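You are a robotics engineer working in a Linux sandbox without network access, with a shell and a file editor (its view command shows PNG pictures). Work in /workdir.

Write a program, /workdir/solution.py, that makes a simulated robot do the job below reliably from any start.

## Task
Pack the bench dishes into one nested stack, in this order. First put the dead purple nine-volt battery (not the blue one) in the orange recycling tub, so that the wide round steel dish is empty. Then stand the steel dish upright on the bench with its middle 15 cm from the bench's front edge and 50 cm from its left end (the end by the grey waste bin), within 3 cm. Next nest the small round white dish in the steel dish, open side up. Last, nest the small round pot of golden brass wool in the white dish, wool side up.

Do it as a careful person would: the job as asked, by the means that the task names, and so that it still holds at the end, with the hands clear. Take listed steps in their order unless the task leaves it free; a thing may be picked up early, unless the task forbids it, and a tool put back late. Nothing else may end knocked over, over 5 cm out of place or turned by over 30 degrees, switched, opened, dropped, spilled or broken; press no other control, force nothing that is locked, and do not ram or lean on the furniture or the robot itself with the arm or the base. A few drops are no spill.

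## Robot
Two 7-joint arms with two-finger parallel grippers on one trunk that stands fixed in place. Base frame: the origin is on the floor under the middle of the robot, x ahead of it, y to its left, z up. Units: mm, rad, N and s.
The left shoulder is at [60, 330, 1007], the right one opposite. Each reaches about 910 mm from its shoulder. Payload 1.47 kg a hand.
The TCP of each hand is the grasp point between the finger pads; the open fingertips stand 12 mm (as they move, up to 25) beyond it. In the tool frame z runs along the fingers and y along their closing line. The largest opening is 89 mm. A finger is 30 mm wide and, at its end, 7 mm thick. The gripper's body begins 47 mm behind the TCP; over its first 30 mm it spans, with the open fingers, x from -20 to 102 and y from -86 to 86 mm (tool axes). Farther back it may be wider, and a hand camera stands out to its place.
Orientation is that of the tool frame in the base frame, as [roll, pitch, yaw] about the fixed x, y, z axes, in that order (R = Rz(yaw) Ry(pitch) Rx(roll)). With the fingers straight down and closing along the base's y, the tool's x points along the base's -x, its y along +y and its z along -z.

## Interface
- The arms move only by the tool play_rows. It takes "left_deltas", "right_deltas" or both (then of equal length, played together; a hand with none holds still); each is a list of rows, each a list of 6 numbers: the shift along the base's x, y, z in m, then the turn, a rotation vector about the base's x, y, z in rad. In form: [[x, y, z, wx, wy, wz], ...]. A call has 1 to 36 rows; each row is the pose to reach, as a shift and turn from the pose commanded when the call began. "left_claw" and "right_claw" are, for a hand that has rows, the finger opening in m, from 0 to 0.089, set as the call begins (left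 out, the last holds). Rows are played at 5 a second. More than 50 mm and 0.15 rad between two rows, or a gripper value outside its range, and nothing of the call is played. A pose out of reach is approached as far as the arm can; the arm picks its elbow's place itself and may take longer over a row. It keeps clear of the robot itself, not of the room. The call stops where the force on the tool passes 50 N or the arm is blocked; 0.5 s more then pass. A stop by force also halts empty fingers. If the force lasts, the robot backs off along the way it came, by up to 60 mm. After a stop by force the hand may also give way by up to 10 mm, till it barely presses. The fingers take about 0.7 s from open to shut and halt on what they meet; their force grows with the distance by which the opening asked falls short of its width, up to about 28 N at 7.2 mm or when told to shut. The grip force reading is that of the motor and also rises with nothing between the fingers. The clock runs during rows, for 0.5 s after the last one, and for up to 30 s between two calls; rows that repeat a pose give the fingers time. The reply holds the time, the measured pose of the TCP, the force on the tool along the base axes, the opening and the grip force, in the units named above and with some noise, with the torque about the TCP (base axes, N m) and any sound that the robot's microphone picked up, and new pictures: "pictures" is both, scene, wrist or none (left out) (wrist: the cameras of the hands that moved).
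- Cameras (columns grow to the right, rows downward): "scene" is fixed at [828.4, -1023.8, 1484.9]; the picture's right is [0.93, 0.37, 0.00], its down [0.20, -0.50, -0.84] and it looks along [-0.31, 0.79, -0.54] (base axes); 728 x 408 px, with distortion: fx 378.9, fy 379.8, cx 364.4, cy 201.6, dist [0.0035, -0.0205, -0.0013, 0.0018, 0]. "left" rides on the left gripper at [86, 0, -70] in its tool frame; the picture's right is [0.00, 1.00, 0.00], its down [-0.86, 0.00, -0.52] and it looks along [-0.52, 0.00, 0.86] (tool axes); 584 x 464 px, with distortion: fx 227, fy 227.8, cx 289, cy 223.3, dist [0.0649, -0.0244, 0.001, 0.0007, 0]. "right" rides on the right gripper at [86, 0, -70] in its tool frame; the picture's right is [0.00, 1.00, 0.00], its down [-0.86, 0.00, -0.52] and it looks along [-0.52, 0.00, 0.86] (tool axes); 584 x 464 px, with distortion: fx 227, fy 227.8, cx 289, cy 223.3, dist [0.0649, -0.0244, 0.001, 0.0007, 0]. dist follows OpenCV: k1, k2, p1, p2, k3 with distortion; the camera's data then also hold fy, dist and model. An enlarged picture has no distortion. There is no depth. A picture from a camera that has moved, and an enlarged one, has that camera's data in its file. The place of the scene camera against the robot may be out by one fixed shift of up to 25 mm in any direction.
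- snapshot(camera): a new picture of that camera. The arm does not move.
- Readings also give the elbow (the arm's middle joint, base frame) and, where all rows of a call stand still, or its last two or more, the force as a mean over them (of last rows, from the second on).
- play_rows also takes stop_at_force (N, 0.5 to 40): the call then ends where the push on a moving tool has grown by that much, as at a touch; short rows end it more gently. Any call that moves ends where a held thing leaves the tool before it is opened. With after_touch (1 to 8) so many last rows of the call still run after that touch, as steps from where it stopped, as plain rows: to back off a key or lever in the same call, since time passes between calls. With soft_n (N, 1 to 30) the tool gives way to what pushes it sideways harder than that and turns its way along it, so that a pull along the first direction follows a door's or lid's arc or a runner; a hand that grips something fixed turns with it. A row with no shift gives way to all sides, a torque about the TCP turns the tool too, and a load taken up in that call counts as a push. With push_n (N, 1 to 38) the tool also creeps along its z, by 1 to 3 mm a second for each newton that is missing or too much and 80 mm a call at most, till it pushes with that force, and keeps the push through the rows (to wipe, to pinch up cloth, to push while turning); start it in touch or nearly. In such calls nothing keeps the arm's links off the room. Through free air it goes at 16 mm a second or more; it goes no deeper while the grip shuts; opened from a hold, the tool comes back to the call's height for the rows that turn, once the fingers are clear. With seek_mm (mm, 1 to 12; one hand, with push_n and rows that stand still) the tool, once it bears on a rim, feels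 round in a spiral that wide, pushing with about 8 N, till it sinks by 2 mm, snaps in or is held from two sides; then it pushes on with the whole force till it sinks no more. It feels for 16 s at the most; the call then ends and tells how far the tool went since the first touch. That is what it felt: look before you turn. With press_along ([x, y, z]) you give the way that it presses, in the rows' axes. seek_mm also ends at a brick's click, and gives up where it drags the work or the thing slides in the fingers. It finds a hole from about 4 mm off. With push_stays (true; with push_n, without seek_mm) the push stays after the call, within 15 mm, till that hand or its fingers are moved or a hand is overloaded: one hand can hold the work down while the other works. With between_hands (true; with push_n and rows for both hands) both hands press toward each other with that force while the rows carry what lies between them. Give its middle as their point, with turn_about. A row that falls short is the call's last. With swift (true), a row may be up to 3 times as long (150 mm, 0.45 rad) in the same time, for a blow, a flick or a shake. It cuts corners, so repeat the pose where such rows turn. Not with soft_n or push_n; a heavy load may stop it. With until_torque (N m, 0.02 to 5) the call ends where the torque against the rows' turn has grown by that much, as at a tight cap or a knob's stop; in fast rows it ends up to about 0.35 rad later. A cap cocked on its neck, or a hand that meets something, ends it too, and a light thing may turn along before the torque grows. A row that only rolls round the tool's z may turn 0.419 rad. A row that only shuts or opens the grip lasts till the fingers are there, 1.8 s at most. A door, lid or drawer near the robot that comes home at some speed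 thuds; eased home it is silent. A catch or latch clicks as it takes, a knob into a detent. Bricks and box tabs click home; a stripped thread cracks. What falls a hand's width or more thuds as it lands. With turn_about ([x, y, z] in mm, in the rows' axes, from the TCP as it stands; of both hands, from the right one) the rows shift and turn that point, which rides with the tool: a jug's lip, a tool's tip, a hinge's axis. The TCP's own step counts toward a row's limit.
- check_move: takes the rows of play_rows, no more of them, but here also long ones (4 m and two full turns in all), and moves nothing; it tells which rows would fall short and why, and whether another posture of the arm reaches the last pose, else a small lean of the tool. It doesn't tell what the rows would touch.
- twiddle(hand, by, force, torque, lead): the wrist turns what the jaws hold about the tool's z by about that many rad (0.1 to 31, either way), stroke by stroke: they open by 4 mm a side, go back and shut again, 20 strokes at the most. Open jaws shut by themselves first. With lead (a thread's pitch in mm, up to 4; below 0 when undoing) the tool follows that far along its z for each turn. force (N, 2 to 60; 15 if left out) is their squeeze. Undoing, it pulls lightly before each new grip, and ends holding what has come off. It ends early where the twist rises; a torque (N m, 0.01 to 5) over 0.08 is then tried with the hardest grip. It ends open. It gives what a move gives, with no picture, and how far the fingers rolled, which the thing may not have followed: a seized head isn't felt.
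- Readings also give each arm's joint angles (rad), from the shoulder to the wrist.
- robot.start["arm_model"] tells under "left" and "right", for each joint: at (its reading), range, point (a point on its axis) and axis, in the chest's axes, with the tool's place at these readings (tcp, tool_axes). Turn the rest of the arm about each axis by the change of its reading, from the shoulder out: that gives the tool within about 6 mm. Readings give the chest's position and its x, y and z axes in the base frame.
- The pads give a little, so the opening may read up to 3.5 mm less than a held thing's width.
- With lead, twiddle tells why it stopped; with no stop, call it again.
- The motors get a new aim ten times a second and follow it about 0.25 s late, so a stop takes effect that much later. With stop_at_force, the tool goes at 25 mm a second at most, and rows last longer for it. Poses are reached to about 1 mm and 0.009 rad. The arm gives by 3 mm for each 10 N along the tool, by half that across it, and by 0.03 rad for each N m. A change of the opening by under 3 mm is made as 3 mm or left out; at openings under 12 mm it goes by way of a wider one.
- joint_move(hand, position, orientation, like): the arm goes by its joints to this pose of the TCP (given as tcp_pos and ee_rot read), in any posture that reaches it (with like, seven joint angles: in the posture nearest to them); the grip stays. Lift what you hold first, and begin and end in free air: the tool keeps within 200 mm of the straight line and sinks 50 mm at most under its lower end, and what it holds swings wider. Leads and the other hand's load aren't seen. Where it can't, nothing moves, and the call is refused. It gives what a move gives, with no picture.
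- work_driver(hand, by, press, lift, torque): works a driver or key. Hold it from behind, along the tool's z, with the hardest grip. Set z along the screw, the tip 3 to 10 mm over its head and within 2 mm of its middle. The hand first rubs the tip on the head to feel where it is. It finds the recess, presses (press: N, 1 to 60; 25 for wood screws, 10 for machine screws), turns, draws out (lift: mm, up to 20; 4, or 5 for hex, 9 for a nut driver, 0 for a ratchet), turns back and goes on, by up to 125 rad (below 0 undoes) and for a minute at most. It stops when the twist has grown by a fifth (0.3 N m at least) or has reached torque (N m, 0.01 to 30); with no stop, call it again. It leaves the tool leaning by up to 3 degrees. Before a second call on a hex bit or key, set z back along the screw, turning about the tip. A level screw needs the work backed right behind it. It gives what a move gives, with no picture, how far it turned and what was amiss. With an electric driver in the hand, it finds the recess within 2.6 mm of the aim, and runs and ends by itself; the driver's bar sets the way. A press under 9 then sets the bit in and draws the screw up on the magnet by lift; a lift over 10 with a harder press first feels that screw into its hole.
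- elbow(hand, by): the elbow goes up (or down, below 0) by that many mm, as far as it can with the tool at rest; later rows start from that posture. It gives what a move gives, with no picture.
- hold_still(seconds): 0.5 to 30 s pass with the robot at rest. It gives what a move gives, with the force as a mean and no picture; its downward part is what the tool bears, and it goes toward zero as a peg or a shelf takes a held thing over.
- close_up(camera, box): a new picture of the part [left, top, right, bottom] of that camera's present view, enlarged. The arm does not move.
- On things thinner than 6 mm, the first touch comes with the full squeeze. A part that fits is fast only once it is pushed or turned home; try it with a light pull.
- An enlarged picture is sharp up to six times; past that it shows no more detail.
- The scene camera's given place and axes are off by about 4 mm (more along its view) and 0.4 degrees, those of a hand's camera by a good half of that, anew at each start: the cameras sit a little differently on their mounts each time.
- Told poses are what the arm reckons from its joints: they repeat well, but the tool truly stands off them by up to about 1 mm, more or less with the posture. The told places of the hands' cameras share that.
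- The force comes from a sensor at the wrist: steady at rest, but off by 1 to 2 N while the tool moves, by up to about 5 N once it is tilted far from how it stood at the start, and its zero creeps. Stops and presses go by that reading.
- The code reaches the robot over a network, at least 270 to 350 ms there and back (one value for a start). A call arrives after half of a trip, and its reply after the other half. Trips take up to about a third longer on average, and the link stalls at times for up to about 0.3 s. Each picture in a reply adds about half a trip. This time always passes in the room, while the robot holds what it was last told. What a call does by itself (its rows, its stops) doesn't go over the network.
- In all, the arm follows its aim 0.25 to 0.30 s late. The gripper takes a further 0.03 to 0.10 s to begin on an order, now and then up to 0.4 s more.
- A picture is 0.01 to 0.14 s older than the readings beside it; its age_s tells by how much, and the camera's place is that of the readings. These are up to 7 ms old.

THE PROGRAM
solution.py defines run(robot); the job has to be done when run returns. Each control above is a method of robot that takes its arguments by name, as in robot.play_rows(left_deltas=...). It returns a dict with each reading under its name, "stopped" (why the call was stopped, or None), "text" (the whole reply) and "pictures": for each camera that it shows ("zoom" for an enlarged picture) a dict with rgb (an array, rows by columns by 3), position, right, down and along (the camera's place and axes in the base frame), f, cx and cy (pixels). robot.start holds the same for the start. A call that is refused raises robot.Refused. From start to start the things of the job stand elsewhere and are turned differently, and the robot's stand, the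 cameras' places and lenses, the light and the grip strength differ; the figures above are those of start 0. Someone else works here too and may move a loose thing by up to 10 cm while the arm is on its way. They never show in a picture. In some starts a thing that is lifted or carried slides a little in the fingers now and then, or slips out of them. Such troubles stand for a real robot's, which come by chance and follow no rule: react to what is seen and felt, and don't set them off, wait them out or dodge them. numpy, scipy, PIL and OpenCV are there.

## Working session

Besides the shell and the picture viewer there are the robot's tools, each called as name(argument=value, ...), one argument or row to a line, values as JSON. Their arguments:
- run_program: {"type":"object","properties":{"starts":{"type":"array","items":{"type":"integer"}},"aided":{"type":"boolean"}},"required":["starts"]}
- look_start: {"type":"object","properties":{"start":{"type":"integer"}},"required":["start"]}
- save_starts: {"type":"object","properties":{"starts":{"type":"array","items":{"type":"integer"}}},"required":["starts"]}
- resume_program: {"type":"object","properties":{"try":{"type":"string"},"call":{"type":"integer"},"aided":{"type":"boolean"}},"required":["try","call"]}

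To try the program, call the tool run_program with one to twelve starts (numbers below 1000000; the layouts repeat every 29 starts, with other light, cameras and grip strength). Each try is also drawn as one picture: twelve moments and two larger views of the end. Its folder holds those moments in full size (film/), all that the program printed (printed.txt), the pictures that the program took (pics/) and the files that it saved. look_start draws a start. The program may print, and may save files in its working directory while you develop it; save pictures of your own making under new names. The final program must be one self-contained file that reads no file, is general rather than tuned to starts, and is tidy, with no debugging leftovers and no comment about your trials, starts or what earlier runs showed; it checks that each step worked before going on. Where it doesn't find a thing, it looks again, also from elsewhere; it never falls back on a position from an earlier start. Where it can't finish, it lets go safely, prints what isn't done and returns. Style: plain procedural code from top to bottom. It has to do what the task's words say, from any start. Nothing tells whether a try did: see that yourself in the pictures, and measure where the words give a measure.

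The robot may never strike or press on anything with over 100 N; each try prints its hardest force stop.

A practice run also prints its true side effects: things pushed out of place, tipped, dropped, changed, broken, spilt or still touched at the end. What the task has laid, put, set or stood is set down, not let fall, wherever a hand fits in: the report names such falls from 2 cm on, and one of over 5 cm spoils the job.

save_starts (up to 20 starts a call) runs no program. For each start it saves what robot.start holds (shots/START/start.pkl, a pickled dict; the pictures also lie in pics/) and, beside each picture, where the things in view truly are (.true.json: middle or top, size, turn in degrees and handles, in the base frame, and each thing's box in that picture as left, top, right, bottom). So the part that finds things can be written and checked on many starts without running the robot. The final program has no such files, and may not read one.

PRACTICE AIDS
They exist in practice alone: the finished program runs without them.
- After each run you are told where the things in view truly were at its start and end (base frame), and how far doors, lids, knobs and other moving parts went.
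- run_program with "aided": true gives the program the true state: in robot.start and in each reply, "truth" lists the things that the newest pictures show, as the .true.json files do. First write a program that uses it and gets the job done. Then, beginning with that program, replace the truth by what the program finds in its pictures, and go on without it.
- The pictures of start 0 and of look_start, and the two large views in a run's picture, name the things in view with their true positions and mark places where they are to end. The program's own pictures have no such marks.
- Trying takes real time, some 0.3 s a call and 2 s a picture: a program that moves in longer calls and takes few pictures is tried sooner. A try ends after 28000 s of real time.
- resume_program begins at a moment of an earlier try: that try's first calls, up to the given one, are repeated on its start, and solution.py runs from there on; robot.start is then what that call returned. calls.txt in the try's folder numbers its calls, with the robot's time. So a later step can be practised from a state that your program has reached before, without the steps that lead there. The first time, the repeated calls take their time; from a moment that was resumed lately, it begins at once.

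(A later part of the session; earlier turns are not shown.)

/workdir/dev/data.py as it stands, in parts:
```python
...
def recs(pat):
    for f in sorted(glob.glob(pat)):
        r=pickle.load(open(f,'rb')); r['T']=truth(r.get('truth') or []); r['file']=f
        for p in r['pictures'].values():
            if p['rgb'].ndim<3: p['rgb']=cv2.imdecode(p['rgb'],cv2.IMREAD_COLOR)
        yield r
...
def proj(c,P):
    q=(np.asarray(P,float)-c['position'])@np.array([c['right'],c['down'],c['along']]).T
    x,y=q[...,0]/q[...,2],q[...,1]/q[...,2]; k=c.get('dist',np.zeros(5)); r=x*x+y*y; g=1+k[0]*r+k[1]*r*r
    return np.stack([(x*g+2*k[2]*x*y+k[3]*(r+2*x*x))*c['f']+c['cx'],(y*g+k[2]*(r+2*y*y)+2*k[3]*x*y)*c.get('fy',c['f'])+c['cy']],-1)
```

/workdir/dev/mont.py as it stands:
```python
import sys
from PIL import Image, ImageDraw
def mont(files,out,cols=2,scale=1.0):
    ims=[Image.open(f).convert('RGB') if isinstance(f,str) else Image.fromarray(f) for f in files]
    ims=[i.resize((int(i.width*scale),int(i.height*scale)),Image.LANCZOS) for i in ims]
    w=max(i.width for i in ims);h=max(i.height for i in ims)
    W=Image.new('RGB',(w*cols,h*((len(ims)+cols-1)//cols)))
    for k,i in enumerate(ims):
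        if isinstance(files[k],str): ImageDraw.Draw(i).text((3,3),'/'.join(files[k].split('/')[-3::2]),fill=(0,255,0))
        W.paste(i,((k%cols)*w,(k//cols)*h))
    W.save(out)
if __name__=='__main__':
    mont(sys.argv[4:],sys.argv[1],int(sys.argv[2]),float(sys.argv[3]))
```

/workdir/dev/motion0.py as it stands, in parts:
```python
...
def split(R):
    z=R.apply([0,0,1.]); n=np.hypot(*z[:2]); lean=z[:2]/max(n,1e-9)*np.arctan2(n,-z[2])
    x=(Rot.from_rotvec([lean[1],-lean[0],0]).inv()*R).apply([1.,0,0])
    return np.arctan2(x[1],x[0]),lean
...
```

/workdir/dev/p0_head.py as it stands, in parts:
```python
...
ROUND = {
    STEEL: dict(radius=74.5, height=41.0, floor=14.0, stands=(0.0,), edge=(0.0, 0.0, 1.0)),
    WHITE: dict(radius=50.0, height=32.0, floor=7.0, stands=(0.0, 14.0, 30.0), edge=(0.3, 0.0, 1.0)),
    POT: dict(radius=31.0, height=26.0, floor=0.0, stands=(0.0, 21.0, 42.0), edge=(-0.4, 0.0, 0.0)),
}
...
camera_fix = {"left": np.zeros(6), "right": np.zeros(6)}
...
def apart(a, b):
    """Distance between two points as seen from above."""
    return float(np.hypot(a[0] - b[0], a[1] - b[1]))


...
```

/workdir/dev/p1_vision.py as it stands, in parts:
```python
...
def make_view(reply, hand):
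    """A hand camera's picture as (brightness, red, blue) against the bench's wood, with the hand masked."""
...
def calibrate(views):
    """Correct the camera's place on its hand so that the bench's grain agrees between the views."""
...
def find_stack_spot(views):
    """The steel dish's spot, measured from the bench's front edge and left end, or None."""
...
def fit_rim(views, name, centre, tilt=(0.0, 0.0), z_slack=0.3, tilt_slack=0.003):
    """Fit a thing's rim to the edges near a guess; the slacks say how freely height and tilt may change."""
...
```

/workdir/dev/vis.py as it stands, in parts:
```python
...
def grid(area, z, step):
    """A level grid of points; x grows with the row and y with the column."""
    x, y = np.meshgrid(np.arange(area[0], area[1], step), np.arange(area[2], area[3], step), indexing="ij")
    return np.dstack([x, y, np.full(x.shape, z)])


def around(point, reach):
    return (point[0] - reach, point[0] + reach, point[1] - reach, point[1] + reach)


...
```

```bash
cd /workdir; cat dev/p3_motion.py; cat dev/dbg.py; cat dev/collect.py; cat dev/data.py; cat dev/t_cal.py
```

```text
# ---------------------------------------------------------------- moving

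def orient(heading, lean=(0.0, 0.0)):
    """Fingers down, the camera's side toward the heading, the fingers pointing out by the lean vector."""
    return tilted(-np.asarray(lean)) * Rotation.from_euler("xz", [np.pi, heading])


def heading_and_lean(turn):
    fingers = turn.apply(UP)
    level = np.hypot(fingers[0], fingers[1])
    lean = fingers[:2] / max(level, 1e-9) * np.arctan2(level, -fingers[2])
    camera_side = (tilted(lean) * turn).apply([1.0, 0.0, 0.0])
    return np.arctan2(camera_side[1], camera_side[0]), lean


def bearing(hand, point):
    return np.arctan2(point[1] - SHOULDER[hand][1], point[0] - SHOULDER[hand][0])


def in_reach(hand, tcp, turn, spare=10.0):
    """Whether the wrist stays within the arm's length and the last joint within its range."""
    fingers = turn.apply(UP)
    wrist = tcp - 247.0 * fingers - SHOULDER[hand]
    along = wrist @ fingers
    stretch = np.hypot(along, np.linalg.norm(wrist - along * fingers) - 76.0)
    return 230.0 < stretch < 648.0 - spare and abs(wrap(heading_and_lean(turn)[0] - bearing(hand, tcp))) < 2.4


def hand_pose(hand):
    return np.array(readings[hand + "_tcp_pos"], float), Rotation.from_euler("xyz", readings[hand + "_ee_rot"])


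def play(robot, hand, rows, opening=None, look=False, **options):
    if opening is not None:
        options[hand + "_claw"] = float(opening) / 1000
    if look:
        options["pictures"] = "wrist"
    readings.clear()
    readings.update(robot.play_rows(**{hand + "_deltas": [[float(v) for v in row] for row in rows]}, **options))


def move(robot, hand, tcp, turn=None, speed=160.0, opening=None, look=False, touch=None):
    """Move in a straight line; with touch (N) stop at a contact. Tells whether the hand arrived."""
    turn = hand_pose(hand)[1] if turn is None else turn
    while True:
        start, start_turn = hand_pose(hand)
        (heading, lean), (end_heading, end_lean) = heading_and_lean(start_turn), heading_and_lean(turn)
        # The heading goes the way round that keeps the last joint off its limits.
        wound = bearing(hand, start) + readings[hand + "_joint angles"][6] * (1 if hand == "left" else -1)
        heading = wound + wrap(heading - wound)
        end_heading = bearing(hand, tcp) + wrap(end_heading - bearing(hand, tcp))
        swing = abs(end_heading - heading) + np.linalg.norm(end_lean - lean)
        count = max(1, int(np.ceil(max(5 * np.linalg.norm(tcp - start) / speed, swing / 0.135))))
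        steps = np.ones(count) if touch else np.r_[0.5, np.ones(count - 1), 0.5]
        shares = (np.cumsum(steps) / steps.sum())[:34]
        last = len(steps) <= 34
        rows = [np.r_[(tcp - start) * share / 1000,
                      (orient(heading + (end_heading - heading) * share, lean + (end_lean - lean) * share)
                       * start_turn.inv()).as_rotvec()] for share in shares]
        play(robot, hand, rows + rows[-1:], opening, look and last, **({"stop_at_force": touch} if touch else {}))
        now, now_turn = hand_pose(hand)
        if readings["stopped"] or np.linalg.norm(now - start - 1000 * rows[-1][:3]) > 8:
            return False
        if last:
            return (now_turn * turn.inv()).magnitude() < 0.08


def set_grip(robot, hand, opening):
    play(robot, hand, [np.zeros(6)] * 4, opening)


def view_now(robot, hand):
    """The picture that came with the last move, or else a new one."""
    if hand not in (readings.get("pictures") or {}):
        readings.update(robot.snapshot(camera=hand))
    return make_view(readings, hand)


def viewpoint(hand, target, height, side=0.0, swing=0.0):
    """A reachable pose that has the camera over the target, or nearer to the shoulder and looking out at it."""
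    outward = bearing(hand, target)
    for back in np.arange(0.0, 400.0, 10.0):
        turn = orient(outward + swing, 0.3 * unit(outward + swing) + np.arctan2(back, height) * unit(outward))
        camera = np.r_[target[:2] - back * unit(outward) + side * unit(outward + np.pi / 2), BENCH_Z + height]
        tcp = camera - turn.apply([86.0, 0.0, -70.0])
        if in_reach(hand, tcp, turn, spare=25.0):
            break
    return tcp, turn


import pickle as _pk
_LOG=open('log.txt','w'); _N=[0]
def log(*a): print(*a,file=_LOG,flush=True)
class Spy:
    def __init__(s,r): s._r=r; s.start=r.start; s.Refused=r.Refused; s.last={}; s._rec(r.start)
    def _rec(s,r):
        if r.get('pictures'):
            _N[0]+=1
            d={k:v for k,v in r.items() if k not in('arm_model','text')}
            d['pictures']={c:dict(p,rgb=cv2.imencode('.png',np.asarray(p['rgb']))[1]) for c,p in r['pictures'].items()}
            d['fix']={h:v.copy() for h,v in camera_fix.items()}
            _pk.dump(d,open('rec_%03d.pkl'%_N[0],'wb'))
        for t in r.get('truth') or []:
            n=t['name']
            if n in ('parts dish','oil dish','brass wool pot','battery recycling tub','nine volt battery'):
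                c=t['centre']
                if n=='nine volt battery' and c[2]==924 and c[0] in (710,760,810) and c[1] in (-15,35,85): continue
                if s.last.get(n)!=t: log('        true',n,c,t['yaw'],t['tilt'])
                s.last[n]=t
    def __getattr__(s,n):
        f=getattr(s._r,n)
        def g(**k):
            r=f(**k)
            if n=='play_rows':
                h='left' if 'left_deltas' in k else 'right'
                log(f"t{r['clock']} {h} n{len(k[h+'_deltas'])} at",r[h+'_tcp_pos'],'F',r[h+'_force'],'w',r[h+'_width'],'g',r[h+'_grasp_force'],'j7',r[h+'_joint angles'][6],(r['stopped'] or '')[:70],('pic %d'%(_N[0]+1)) if r.get('pictures') else '')
            s._rec(r); return r
        return g
def run(robot):
    robot=Spy(robot); readings.update(robot.start)
    for h,y in (('left',300.),('right',-330.)):
        move(robot,h,np.array([480,y,1180.]),orient(0,(.45,0)),speed=200,look=True)
    C=lambda n: np.array(robot.last[n]['centre'])
    for h,y,names in (('left',250.,('battery recycling tub','parts dish')),('right',-330.,('oil dish','brass wool pot'))):
        for sw in (-1.5,0,1.5):
            move(robot,h,*viewpoint(h,np.array([590,y]),260,swing=sw),look=True)
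        for n in names:
            for side in (50,-50):
                move(robot,h,*viewpoint(h,C(n),240,side=side),look=True)
        move(robot,h,np.array([480,np.sign(y)*330,1180.]),orient(0,(.45,0)),speed=200)
import pickle,glob,json,numpy as np,cv2,sys
sys.path.insert(0,'/workdir/dev')
from mont import mont
NAMES={'parts dish':'steel','oil dish':'white','brass wool pot':'pot','battery recycling tub':'tub'}
def truth(ts,blue=None):
    T={}
    for t in ts:
        if t['name'] in NAMES: T[NAMES[t['name']]]=t
        elif t['name']=='bare bench front': T['front']=t
    for t in ts:
        if t['name']=='nine volt battery':
            c=t['centre']
            if c[2]==924 and c[0] in (710,760,810) and c[1] in (-15,35,85): T['blue']=t
            else: T['battery']=t
    return T
def recs(pat):
    for f in sorted(glob.glob(pat)):
        r=pickle.load(open(f,'rb')); r['T']=truth(r.get('truth') or []); r['file']=f
        for p in r['pictures'].values():
            if p['rgb'].ndim<3: p['rgb']=cv2.imdecode(p['rgb'],cv2.IMREAD_COLOR)
        yield r
def starts(ids):
    for i in ids:
        r=pickle.load(open(f'/workdir/shots/{i}/start.pkl','rb')); ts=[]
        for c in ('scene','left','right'): ts+=json.load(open(f'/workdir/shots/{i}/pics/000_{c}.true.json'))['things']
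        r['T']=truth(ts); r['file']=f'start{i}'; yield r
def proj(c,P):
    q=(np.asarray(P,float)-c['position'])@np.array([c['right'],c['down'],c['along']]).T
    x,y=q[...,0]/q[...,2],q[...,1]/q[...,2]; k=c.get('dist',np.zeros(5)); r=x*x+y*y; g=1+k[0]*r+k[1]*r*r
    return np.stack([(x*g+2*k[2]*x*y+k[3]*(r+2*x*x))*c['f']+c['cx'],(y*g+k[2]*(r+2*y*y)+2*k[3]*x*y)*c.get('fy',c['f'])+c['cy']],-1)
from data import *
import vis as V, time
np.set_printoptions(precision=2,suppress=True,linewidth=200)
for s in (0,2,4,5,7,8):
    R=list(recs(f'../runs/005_start{s}/rec_*.pkl'))
    for h in ('left','right'):
        V.camera_fix[h]=np.zeros(6)
        rs=[r for r in R[1:] if h in r['pictures'] and r[h+'_tcp_pos'][2]>1045]
        vs=[V.make_view(r,h) for r in rs]
        def errs():
            out=[]
            for r in R[1:]:
                if h not in r['pictures']: continue
                v=V.make_view(r,h)
                for n,k in ((V.STEEL,'steel'),(V.WHITE,'white')):
                    if k in r['T'] and r['T'][k]['tilt']==0 and V.apart(r['T'][k]['centre'],v['position'])<150:
                        c=np.r_[r['T'][k]['centre'][:2],r['T'][k]['foot_top_z'][0]+V.ROUND[n]['height']]
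                        f=V.fit_rim([v],n,c)
                        if f and f['score']>.5: out.append(V.apart(f['centre'],c))
            return np.array([np.mean(out),np.max(out),len(out)])
        e0=errs(); t=time.time(); ok=V.calibrate(vs[:5]); t=time.time()-t
        print(s,h,len(vs),ok,V.camera_fix[h]*[1,1,1,57.3,57.3,57.3],'err before',e0,'after',errs(),round(t,2))
    v=V.make_view(R[1],'left'); print('  spot',V.find_stack_spot([v])-(np.array(R[0]['T']['steel']['centre'][:2])+[0,-190]))
out=[]
for n in (1,3,5,8,16,26,37,40,42):
    r=R[n]; h='left' if 'left' in r['pictures'] else 'right'; v=V.make_view(r,h); im=r['pictures'][h]['rgb'].copy(); im[v['free']==0,1]=160; out.append(im)
mont(out,'/tmp/a.png',3,0.7)
```

```bash
cd /workdir; cat runs/006_start1/solution.py; ls runs; nproc; free -g
```

```text
import numpy as np, cv2
from scipy.spatial.transform import Rotation as Rot
S={}
_f=open('log.txt','w')
_p=print
def print(*a):
    _p(*a,file=_f,flush=True)
    if a[0] in ('LOST','MOVED','TIPPED'): _p(*a,S['clock'])
SH={'left':np.array([60.,330,1007]),'right':np.array([60.,-330,1007])}
LOG=[]
def note(r):
    import pickle
    if r.get('pictures') and r.get('truth'):
        LOG.append(1); pickle.dump({k:v for k,v in r.items() if k!='arm_model'},open('rec_%03d.pkl'%len(LOG),'wb'))
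    S.update({k:v for k,v in r.items() if k!='pictures'}); return r
def unit(a): return np.array([np.cos(a),np.sin(a)])
def wrap(a): return (a+np.pi)%(2*np.pi)-np.pi
def orient(heading,lean=(0,0)):
    return Rot.from_rotvec([lean[1],-lean[0],0])*Rot.from_euler('xz',[np.pi,heading])
def split(R):
    z=R.apply([0,0,1.]); n=np.hypot(*z[:2]); lean=z[:2]/max(n,1e-9)*np.arctan2(n,-z[2])
    x=(Rot.from_rotvec([lean[1],-lean[0],0]).inv()*R).apply([1.,0,0])
    return np.arctan2(x[1],x[0]),lean
def pose(h): return np.array(S[h+'_tcp_pos'],float), Rot.from_euler('xyz',S[h+'_ee_rot'])
def az(h,p): return np.arctan2(p[1]-SH[h][1],p[0]-SH[h][0])
def stretch(h,p,R):
    z=R.apply([0,0,1.]); v=np.asarray(p)-247*z-SH[h]; a=v@z
    return np.hypot(a,np.linalg.norm(v-a*z)-76)
def tip(w): return 55*np.sqrt(1-((w/2-9)/55)**2)-30
def move(robot,h,p,R=None,claw=None,step=40.,hold=1,**kw):
    p0,R0=pose(h); p=np.array(p,float); R=R0 if R is None else R
    h0,l0=split(R0); h1,l1=split(R)
    j7=S[h+'_joint angles'][6]*(1 if h=='left' else -1)
    h0=az(h,p0)+j7+wrap(h0-az(h,p0)-j7); h1=az(h,p)+wrap(h1-az(h,p))
    n=int(max(1,np.ceil(np.linalg.norm(p-p0)/step),np.ceil((abs(h1-h0)+np.linalg.norm(l1-l0))/0.14)))
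    rows=[]
    for t in np.arange(1,n+1)/n:
        rows.append([float(v) for v in np.r_[(p-p0)*t/1000,(orient(h0+(h1-h0)*t,l0+(l1-l0)*t)*R0.inv()).as_rotvec()]])
    rows+=[rows[-1]]*hold
    a={h+'_deltas':rows}
    if claw is not None: a[h+'_claw']=claw/1000
    kw.pop('pictures',None)
    r=note(robot.play_rows(**a,**kw))
    print(h,'to',np.round(p,1),'d',round(stretch(h,p,R)),'at',r[h+'_tcp_pos'],'Rerr',round((pose(h)[1]*R.inv()).magnitude(),3),'F',r[h+'_force'],'T',r[h+'_torque'],'w',r[h+'_width'],r[h+'_grasp_force'],'j',r[h+'_joint angles'],r['stopped'],'t',r['clock'])
    if 'truth' in r and r['truth']:
        for t in r['truth']:
            if t['name'] in ('parts dish','oil dish','brass wool pot','battery recycling tub') or (t['name']=='nine volt battery' and (t['name'] not in T or np.linalg.norm(np.array(t['centre'])-BLUE[0])>10)):
                if t!=T.get(t['name']): print('      ',t['name'],t['centre'],t['yaw'],t['tilt'],t['foot_top_z'])
                T[t['name']]=t
    return r
def grip(robot,h,w,n=4,**kw):
    kw.pop('pictures',None)
    r=note(robot.play_rows(**{h+'_deltas':[[0]*6]*n,h+'_claw':w/1000},**kw))
    print(h,'grip',w,'at',r[h+'_tcp_pos'],'F',r[h+'_force'],'T',r[h+'_torque'],'w',r[h+'_width'],r[h+'_grasp_force'],r['stopped'],'t',r['clock'])
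    return r
T={}; BLUE=[None]
def C(n): return np.array(T[n]['centre'])
def held(h): return S[h+'_width']>0.7 and not (S['stopped'] and 'left the tool' in S['stopped'])
def up(robot,h,z=1060):
    p=pose(h)[0]; R=pose(h)[1]
    move(robot,h,np.r_[p[:2],p[2]+30],step=15,pictures='both')
    a=az(h,p); move(robot,h,np.r_[p[:2]-30*unit(a),z],orient(a,.4*unit(a)),pictures='both')
def battery(robot):
    h='left'; b=C('nine volt battery'); tub=C('battery recycling tub')
    if T['nine volt battery']['tilt']>5: print('TIPPED'); return True
    R=orient(0,(.3,0)); z=R.apply([0,0,1.])
    move(robot,h,np.r_[b[:2],b[2]+60]-z*tip(26),R,claw=55,pictures='wrist')
    if np.linalg.norm(C('nine volt battery')-b)>4: print('MOVED'); return False
    g=np.r_[b[:2],b[2]-1]-z*tip(26)
    move(robot,h,g,R,stop_at_force=5,pictures='wrist')
    if np.linalg.norm(C('nine volt battery')-b)>4: print('MOVED'); up(robot,h); return False
    grip(robot,h,0,pictures='wrist')
    move(robot,h,np.r_[g[:2],1022],R,step=15,pictures='wrist')
    if not held(h): print('LOST'); up(robot,h); note(robot.snapshot(camera=h)); return False
    tub=C('battery recycling tub')
    a=az(h,tub); a+=np.clip((np.radians(T['battery recycling tub']['yaw']+90)-a+np.pi/2)%np.pi-np.pi/2,-.6,.6); R2=orient(a,.3*unit(a)); z2=R2.apply([0,0,1.])
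    g2=np.r_[tub[:2],937]-z2*tip(26)
    move(robot,h,g2+[0,0,62],R2,step=20,pictures='both')
    if not held(h): print('LOST'); up(robot,h); note(robot.snapshot(camera=h)); return False
    if np.linalg.norm(C('battery recycling tub')-tub)>4:
        print('MOVED'); tub=C('battery recycling tub'); g2=np.r_[tub[:2],937]-z2*tip(26); move(robot,h,g2+[0,0,62],R2,step=20,pictures='both')
    r=move(robot,h,g2+[0,0,-15],R2,step=4,stop_at_force=3,pictures='both')
    grip(robot,h,32,pictures='wrist')
    move(robot,h,g2+[0,0,50],R2,step=15,pictures='wrist')
    up(robot,h); return True
def dish(robot,h,name,dest,rad,top,sl,depth,lift,low,opening):
    s=C(name); phi=np.pi+az(h,(s[:2]+dest())/2); u=unit(phi)
    R=orient(phi+np.pi/2,-u*sl); z=R.apply([0,0,1.])
    off=np.r_[u*rad,top]+z*(depth-24.5)
    move(robot,h,np.r_[s[:2],0]+off-z*70,R,claw=34,pictures='wrist')
    if np.linalg.norm(C(name)-s)>4: print('MOVED'); return False
    move(robot,h,np.r_[s[:2],0]+off,R,stop_at_force=5,pictures='wrist')
    if np.linalg.norm(C(name)-s)>4: print('MOVED'); up(robot,h); return False
    grip(robot,h,0,pictures='both')
    move(robot,h,np.r_[s[:2],lift]+off,R,step=10,pictures='both')
    if not held(h): print('LOST'); up(robot,h); note(robot.snapshot(camera=h)); return False
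    move(robot,h,np.r_[dest(),lift]+off,R,step=20,pictures='both')
    if not held(h): print('LOST'); up(robot,h); note(robot.snapshot(camera=h)); return False
    move(robot,h,np.r_[dest(),low]+off,R,step=3,stop_at_force=3,pictures='both')
    grip(robot,h,opening,pictures='both')
    move(robot,h,pose(h)[0]-z*40,R,step=15,pictures='wrist')
    up(robot,h); return True
def pot(robot):
    h='right'; p=C('brass wool pot'); w=C('oil dish')
    a=az(h,p); R=orient(a,.15*unit(a)); z=R.apply([0,0,1.]); D=12
    move(robot,h,np.r_[p[:2],926-D]-z*tip(64)+[0,0,70],R,claw=89,pictures='wrist')
    if np.linalg.norm(C('brass wool pot')-p)>4: print('MOVED'); return False
    move(robot,h,np.r_[p[:2],926-D]-z*tip(64),R,stop_at_force=5,pictures='wrist')
    if np.linalg.norm(C('brass wool pot')-p)>4: print('MOVED'); up(robot,h); return False
    grip(robot,h,0,pictures='both')
    move(robot,h,np.r_[p[:2],926-D+58]-z*tip(64),R,step=10,pictures='both')
    if not held(h): print('LOST'); up(robot,h); note(robot.snapshot(camera=h)); return False
    a=az(h,w); R=orient(a,.15*unit(a)); z=R.apply([0,0,1.])
    move(robot,h,np.r_[w[:2],926-D+58]-z*tip(64),R,step=20,pictures='both')
    if not held(h): print('LOST'); up(robot,h); note(robot.snapshot(camera=h)); return False
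    move(robot,h,np.r_[w[:2],926-D+10]-z*tip(64),R,step=3,stop_at_force=3,pictures='both')
    grip(robot,h,68,pictures='both')
    move(robot,h,pose(h)[0]+[0,0,30],R,step=10,pictures='both')
    up(robot,h); return True
def run(robot):
    note(robot.start)
    for t in robot.start['truth']: T.setdefault(t['name'],t)
    BLUE[0]=C('parts dish')+[170,-125,3]
    goal=C('parts dish')[:2]+[0,-190]
    for h,y in (('left',330),('right',-330)):
        r=move(robot,h,[530,y,1180],orient(0,(.45,0)),pictures='wrist')
    print('== battery')
    for k in range(3):
        if battery(robot): break
    print('== steel')
    for k in range(3):
        if dish(robot,'left','parts dish',lambda:goal,71.5,941,.35,20,20,-8,24): break
    move(robot,'left',[500,330,1150],orient(0,(.4,0)),pictures='wrist')
    print('== white')
    for k in range(3):
        if dish(robot,'right','oil dish',lambda:C('parts dish')[:2],48.5,932,.40,16,54,5,14): break
    print('== pot')
    for k in range(3):
        if pot(robot): break
003_start1
004_start0
005_start0
005_start2
005_start4
005_start5
005_start7
005_start8
006_start1
006_start10
006_start11
006_start12
006_start13
006_start14
006_start15
006_start16
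006_start17
006_start3
006_start6
006_start9
007_start1
007_start14
007_start16
007_start20
007_start24
007_start4
007_start7
007_start9
2
               total        used        free      shared  buff/cache   available
Mem:               3           0           3           0           0           3
Swap:              0           0           0
```

```bash
cd /workdir/dev; cat > /tmp/m.py <<'E'
import sys; sys.path.insert(0,'/workdir/dev')
from data import *
R=list(recs('/workdir/runs/007_start%s/rec_*.pkl'%sys.argv[1]))
ims=[]
for r in R[1:]:
    for h in ('left','right'):
        if h in r['pictures']: ims.append(r['pictures'][h]['rgb'])
print(len(ims)); mont(ims,'/tmp/a.png',4,0.75)
E
python3 /tmp/m.py 16; cat mont.py
```

```text
16
import sys
from PIL import Image, ImageDraw
def mont(files,out,cols=2,scale=1.0):
    ims=[Image.open(f).convert('RGB') if isinstance(f,str) else Image.fromarray(f) for f in files]
    ims=[i.resize((int(i.width*scale),int(i.height*scale)),Image.LANCZOS) for i in ims]
    w=max(i.width for i in ims);h=max(i.height for i in ims)
    W=Image.new('RGB',(w*cols,h*((len(ims)+cols-1)//cols)))
    for k,i in enumerate(ims):
        if isinstance(files[k],str): ImageDraw.Draw(i).text((3,3),'/'.join(files[k].split('/')[-3::2]),fill=(0,255,0))
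        W.paste(i,((k%cols)*w,(k//cols)*h))
    W.save(out)
if __name__=='__main__':
    mont(sys.argv[4:],sys.argv[1],int(sys.argv[2]),float(sys.argv[3]))
```

View /tmp/a.png

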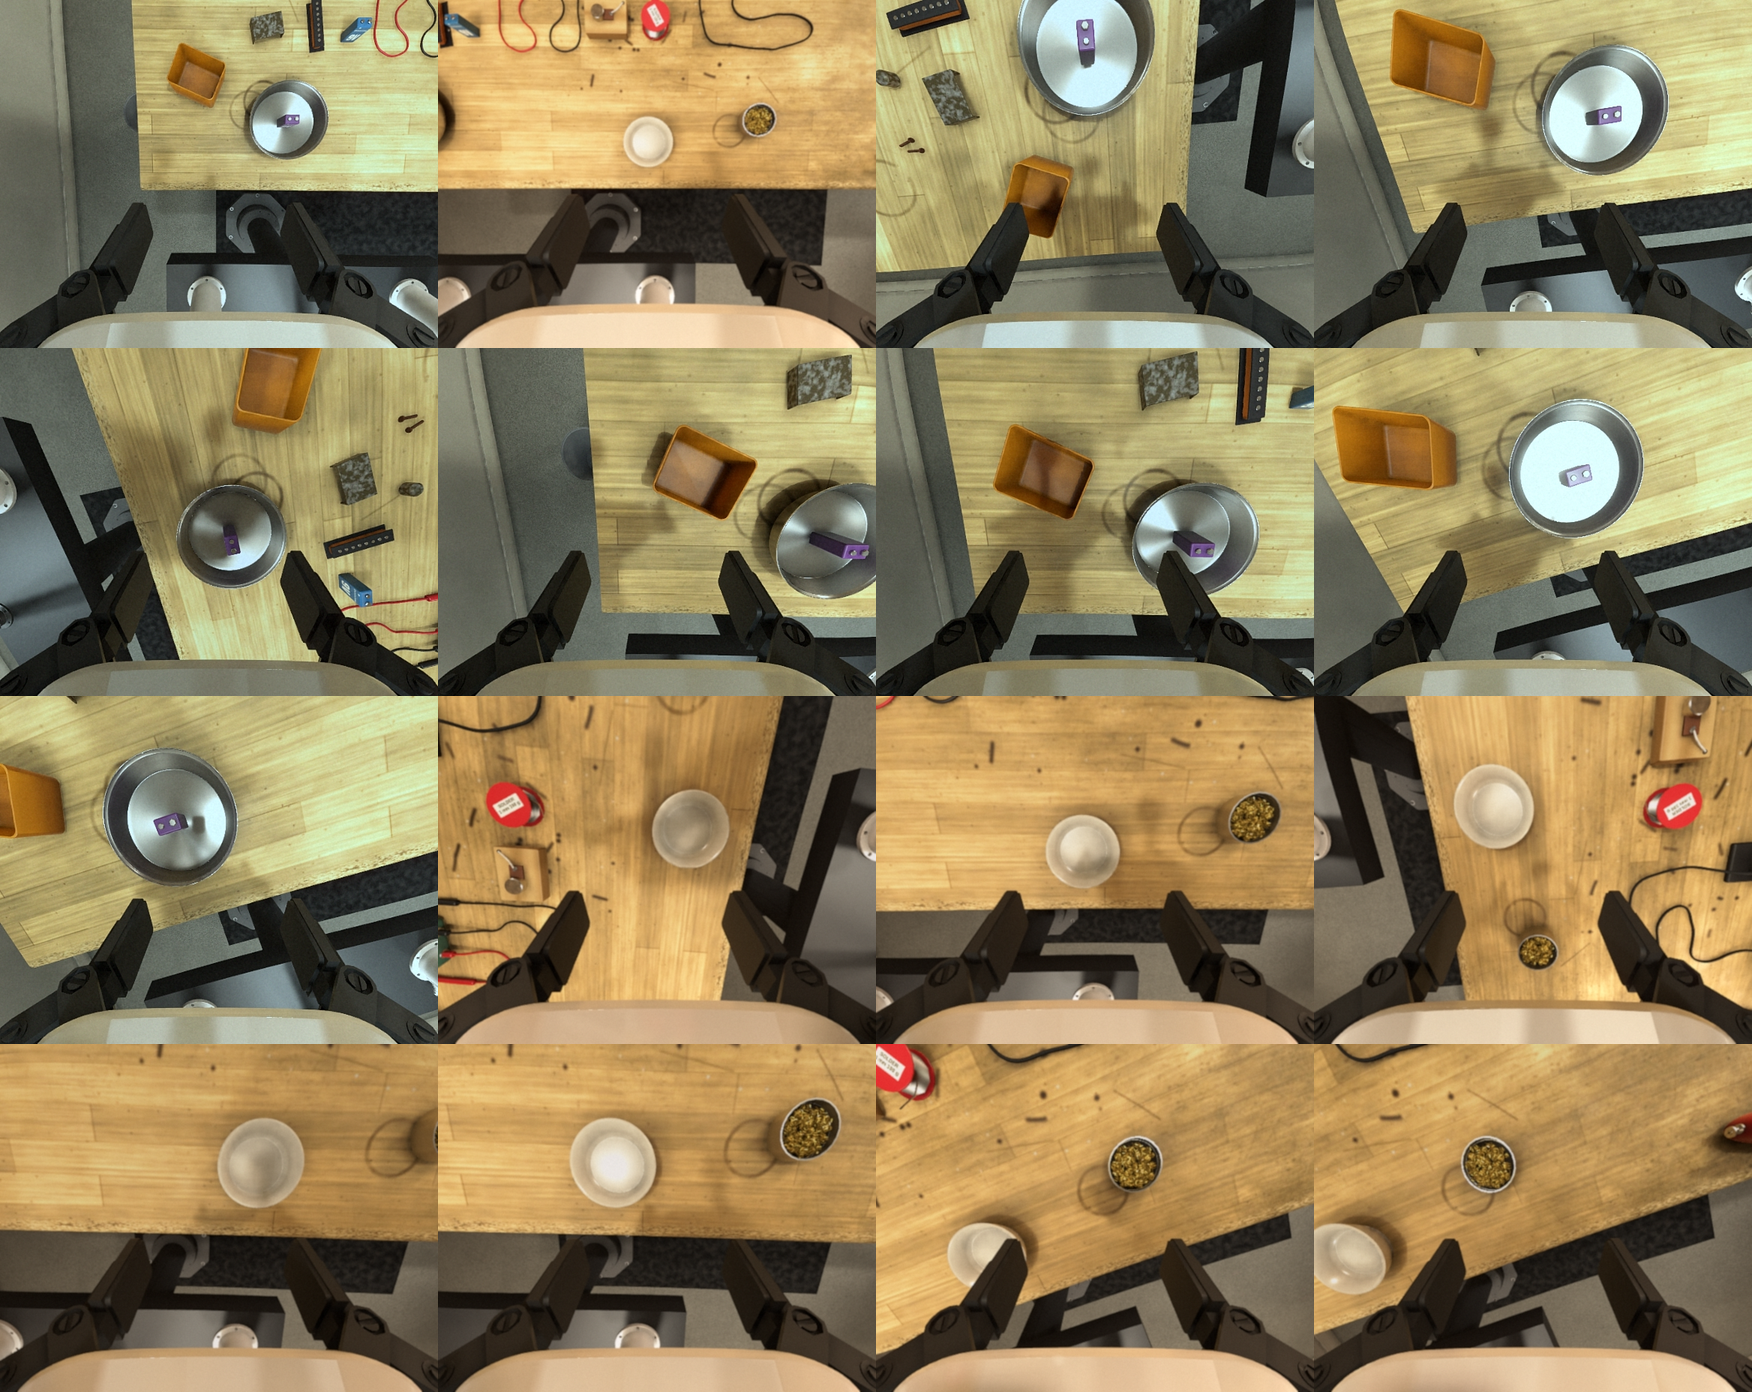

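```bash
cd /workdir/dev; cat > t_cal.py <<'E'
from data import *
import vis as V, time
np.set_printoptions(precision=2,suppress=True,linewidth=200)
FIX={}
for s in (1,4,7,9,14,16,20,24):
    R=list(recs(f'../runs/007_start{s}/rec_*.pkl'))
    for h in ('left','right'):
        V.camera_fix[h]=np.zeros(6)
        rs=[r for r in R[1:] if h in r['pictures']]
        vs=[V.make_view(r,h) for r in rs]
        def errs():
            out=[]
            for r,v in zip(rs,vs):
                for n,k in ((V.STEEL,'steel'),(V.WHITE,'white')):
                    if k in r['T'] and r['T'][k]['tilt']==0 and V.apart(r['T'][k]['centre'],v['position'])<150:
                        c=np.r_[r['T'][k]['centre'][:2],r['T'][k]['foot_top_z'][0]+V.ROUND[n]['height']]
                        f=V.fit_rim([v],n,c)
                        if f and f['score']>.5: out.append(V.apart(f['centre'],c))
            return np.array([np.mean(out),np.max(out),len(out)])
        e0=errs(); t=time.time(); ok=V.calibrate(vs[:4]); t=time.time()-t
        FIX[s,h]=V.camera_fix[h].copy()
        print(s,h,len(vs),ok,V.camera_fix[h]*[1,1,1,57.3,57.3,57.3],'err before',e0,'after',errs(),round(t,2))
        if h=='left': print('  spot',V.find_stack_spot(vs[:4])-(np.array(R[0]['T']['steel']['centre'][:2])+[0,-190]))
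pickle.dump(FIX,open('fix007.pkl','wb'))
E
cat p0_head.py p1_vision.py > vis.py; python3 t_cal.py
```

```text
1 left 8 True [ 0.92  0.51 -0.26  0.07 -0.11 -0.07] err before [1.39 1.62 5.  ] after [0.55 0.8  5.  ] 0.28
  spot [3.02 0.88]
1 right 8 True [1.79 5.07 0.39 0.11 0.15 0.25] err before [5.9  8.19 6.  ] after [1.71 2.45 6.  ] 0.25
4 left 8 True [ 0.16 -0.71 -4.35 -0.11 -0.12  0.1 ] err before [2.86 3.17 6.  ] after [1.01 1.86 6.  ] 0.23
  spot [5.36 0.38]
4 right 8 True [-1.59 -1.04  4.35 -0.13  0.13 -0.1 ] err before [1.56 1.95 3.  ] after [0.94 1.31 3.  ] 0.23
7 left 8 True [ 1.02 -2.51  0.37  0.03 -0.2  -0.35] err before [3.12 4.23 5.  ] after [0.86 1.59 6.  ] 0.22
  spot [2.4  0.97]
7 right 8 True [ 2.4  -1.67 -2.25 -0.09  0.17 -0.18] err before [3.6  3.61 2.  ] after [1.22 1.54 2.  ] 0.23
9 left 8 True [-1.18 -0.4   1.24 -0.07 -0.1  -0.16] err before [1.22 2.18 5.  ] after [0.82 1.58 6.  ] 0.25
  spot [2.84 0.83]
9 right 8 True [ 1.85  0.34 -0.82 -0.04  0.13  0.23] err before [0.77 1.51 3.  ] after [0.75 1.12 3.  ] 0.26
14 left 8 True [-0.98 -0.08 -3.23 -0.    0.06  0.04] err before [2.46 3.38 6.  ] after [1.53 2.06 5.  ] 0.24
  spot [4.64 0.48]
14 right 8 True [-1.38 -0.79 -0.96  0.04 -0.12  0.32] err before [2.95 3.39 2.  ] after [1.6  2.09 2.  ] 0.25
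16 left 8 True [-0.07 -2.35 -1.44 -0.2  -0.15 -0.03] err before [3.75 5.44 6.  ] after [1.13 2.07 6.  ] 0.26
  spot [5.27 2.41]
16 right 8 True [-1.2   3.12  3.32 -0.08 -0.15 -0.14] err before [3.53 4.   6.  ] after [0.74 1.07 6.  ] 0.25
20 left 8 True [ 0.45 -0.16 -1.42 -0.03  0.09 -0.05] err before [1.28 2.   7.  ] after [0.87 1.58 6.  ] 0.25
  spot [3.88 1.26]
20 right 8 True [-0.52  1.05  1.69  0.05 -0.    0.22] err before [1.23 1.6  6.  ] after [1.15 1.54 6.  ] 0.25
24 left 8 True [-0.48 -0.5  -0.52  0.17 -0.19  0.11] err before [0.93 1.42 5.  ] after [0.87 1.37 5.  ] 0.24
  spot [4.89 1.81]
24 right 8 True [-2.08 -0.51 -0.98  0.14 -0.06 -0.75] err before [1.36 2.61 7.  ] after [0.98 1.77 7.  ] 0.25
```

```bash
cd /workdir/dev; cat > /tmp/m.py <<'E'
import sys; sys.path.insert(0,'/workdir/dev')
from data import *
R=list(recs('/workdir/runs/005_start%s/rec_*.pkl'%sys.argv[1]))
ims=[]
for i,r in enumerate(R):
    for h in sys.argv[2].split(','):
        if h in r['pictures'] and i>=int(sys.argv[3]) and i<int(sys.argv[4]):
            im=r['pictures'][h]['rgb'].copy(); cv2.putText(im,str(i),(5,25),0,0.9,(0,255,0),2); ims.append(im)
print(len(ims),len(R)); mont(ims,'/tmp/a.png',5,0.62)
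E
python3 /tmp/m.py 0 right 24 60
```

```text
20 50
```

View /tmp/a.png

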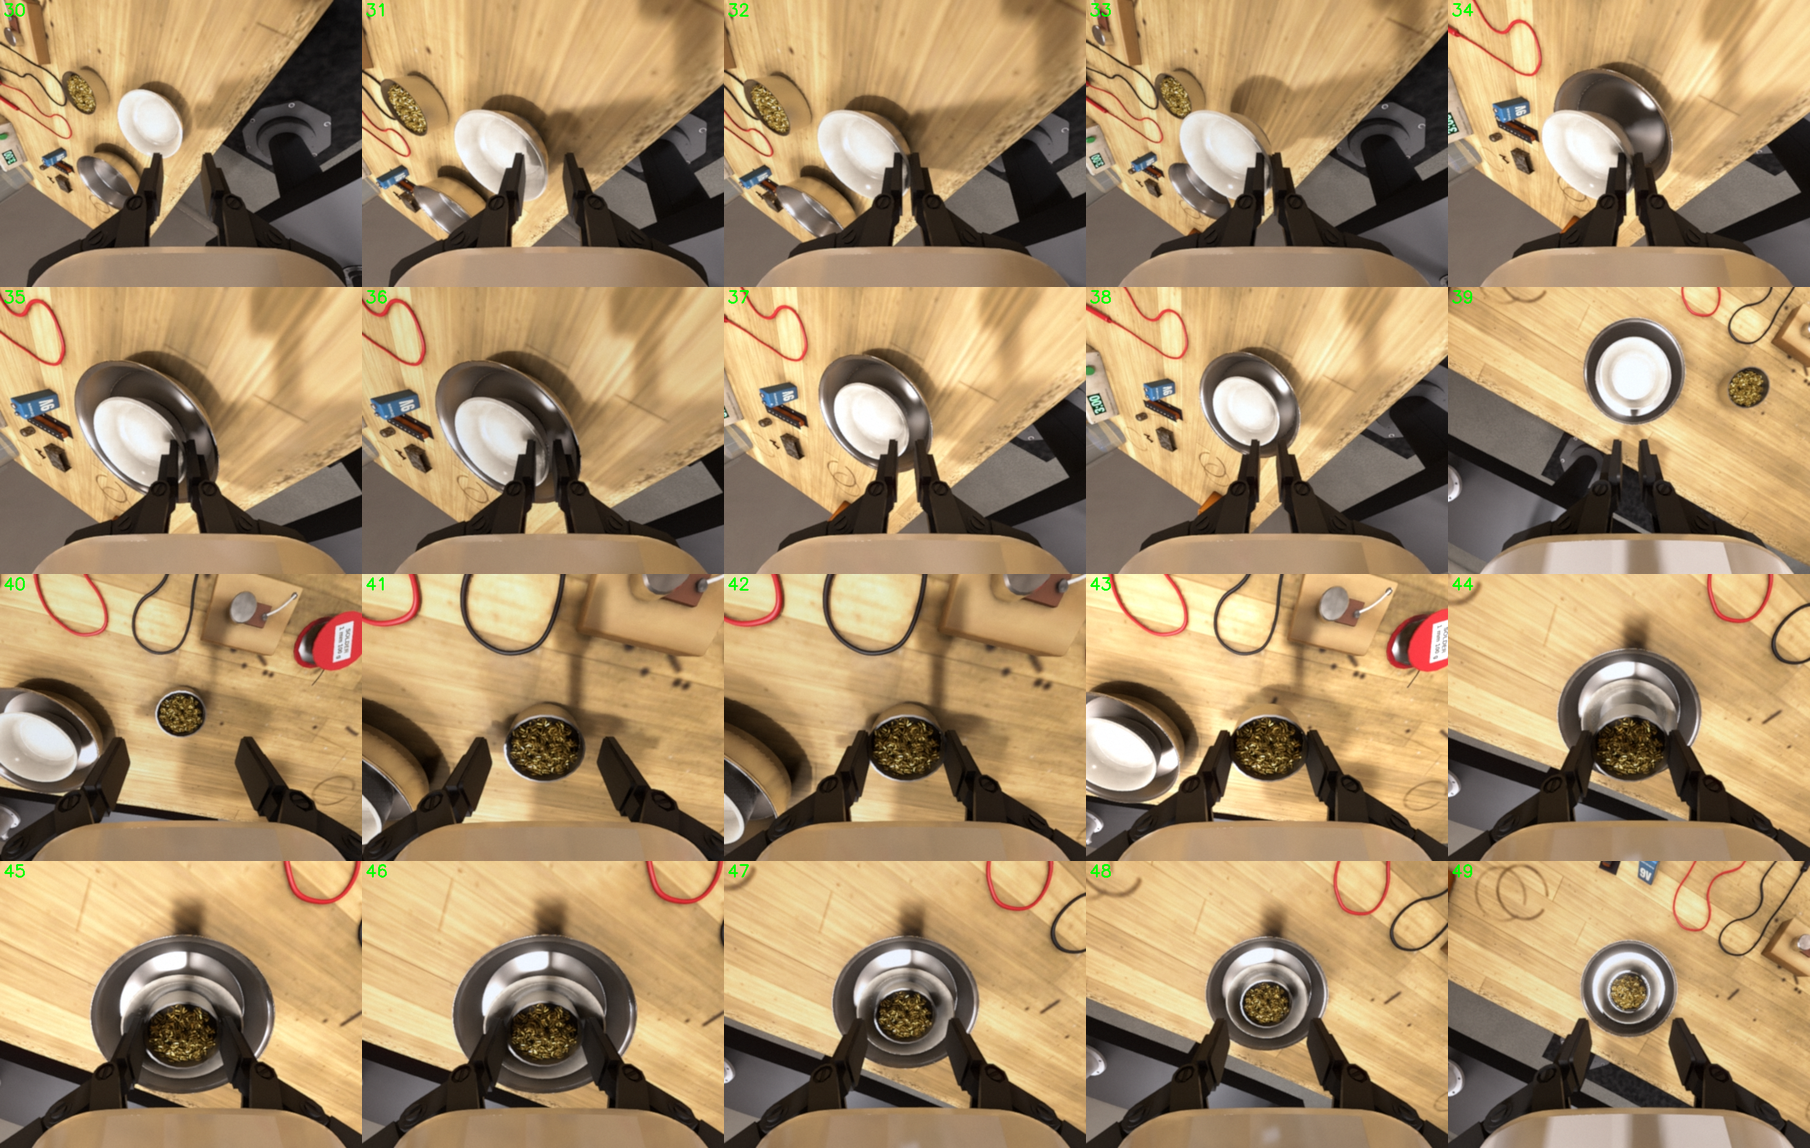

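```bash
cd /workdir/dev; cat > /tmp/m.py <<'E'
import sys; sys.path.insert(0,'/workdir/dev')
from data import *
import vis as V
ims=[]
def crop(r,h,c,half):
    p=r['pictures'][h]; P=V.grid(V.around(c,half),c[2],half/150.)
    return cv2.remap(p['rgb'],proj(p,P).astype(np.float32),None,cv2.INTER_CUBIC)[::-1,::-1].copy()
for s in (0,2,4,5,7,8):
    R=list(recs('/workdir/runs/005_start%s/rec_*.pkl'%s))
    for i in (39,49,44,40,41):
        r=R[min(i,len(R)-1)]
        if 'right' not in r['pictures']: ims.append(np.zeros((300,300,3),np.uint8)); continue
        k='white' if i in (39,49,44) else 'pot'
        c=np.r_[r['T'][k]['centre'][:2],r['T'][k]['foot_top_z'][1]]
        ims.append(crop(r,'right',c,90 if k=='white' else 45))
ims=[ims[s*5+k] for k in range(5) for s in range(6)]
mont(ims,'/tmp/a.png',6,0.9)
E
python3 /tmp/m.py
```

```text
(no output)
```

View /tmp/a.png

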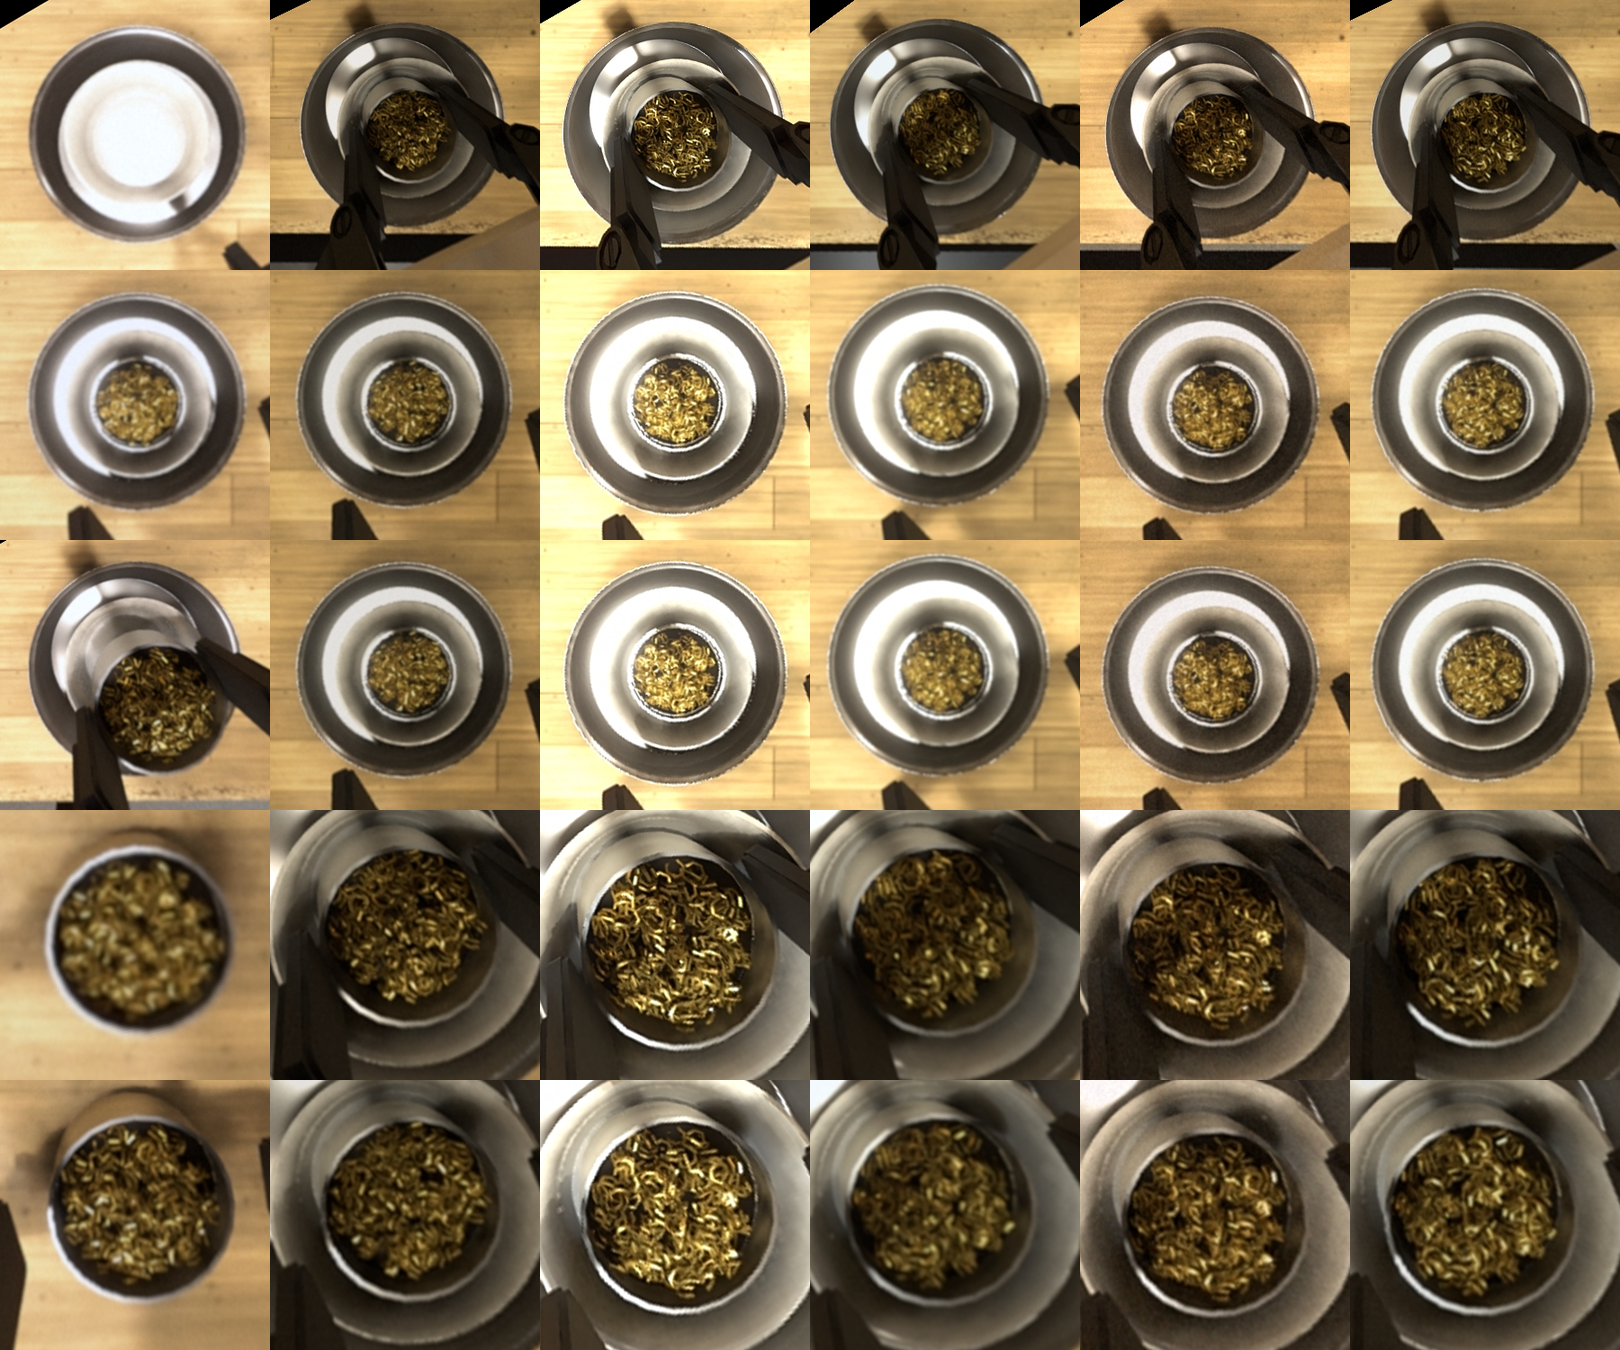

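```bash
cd /workdir/dev; cat > /tmp/m.py <<'E'
import sys; sys.path.insert(0,'/workdir/dev')
from data import *
import vis as V
ims=[]
def crop(r,h,c,half):
    p=r['pictures'][h]; v=V.make_view(r,h)
    u=proj(p,c); d=np.linalg.norm(c-p['position']); k=227*half/d
    g=np.dstack(np.meshgrid(np.linspace(-k,k,150)+u[0],np.linspace(-k,k,150)+u[1])).astype(np.float32)
    im=cv2.remap(p['rgb'],g,None,cv2.INTER_LINEAR); col=cv2.remap(v['colour'],g,None,cv2.INTER_LINEAR)
    s=col[...,1]+col[...,2]
    h=cv2.applyColorMap(np.clip((s-0.2)*255,0,255).astype(np.uint8),cv2.COLORMAP_JET)[...,::-1].copy()
    m=(s>0.6)&(col[...,1]>-0.2)&(col[...,1]<.55)&(col[...,2]>.35)
    cv2.drawContours(im,cv2.findContours(m.astype(np.uint8),0,1)[0],-1,(0,255,0),1)
    return np.vstack([im,h])
for s in (1,4,7,9,14,16,20,24):
    R=[r for r in recs('/workdir/runs/007_start%s/rec_*.pkl'%s) if 'left' in r['pictures']]
    for i in (3,7,8):
        r=R[i]; ims.append(crop(r,'left',np.array(r['T']['battery']['centre']),45))
for s in (0,2,4,5,7,8):
    R=[r for r in recs('/workdir/runs/005_start%s/rec_*.pkl'%s) if 'left' in r['pictures']]
    for i in (2,3,9,10):
        r=R[i]
        if 'battery' in r['T']: ims.append(crop(r,'left',np.array(r['T']['battery']['centre']),55))
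mont(ims,'/tmp/a.png',12,1)
E
python3 /tmp/m.py
```

```text
(no output)
```

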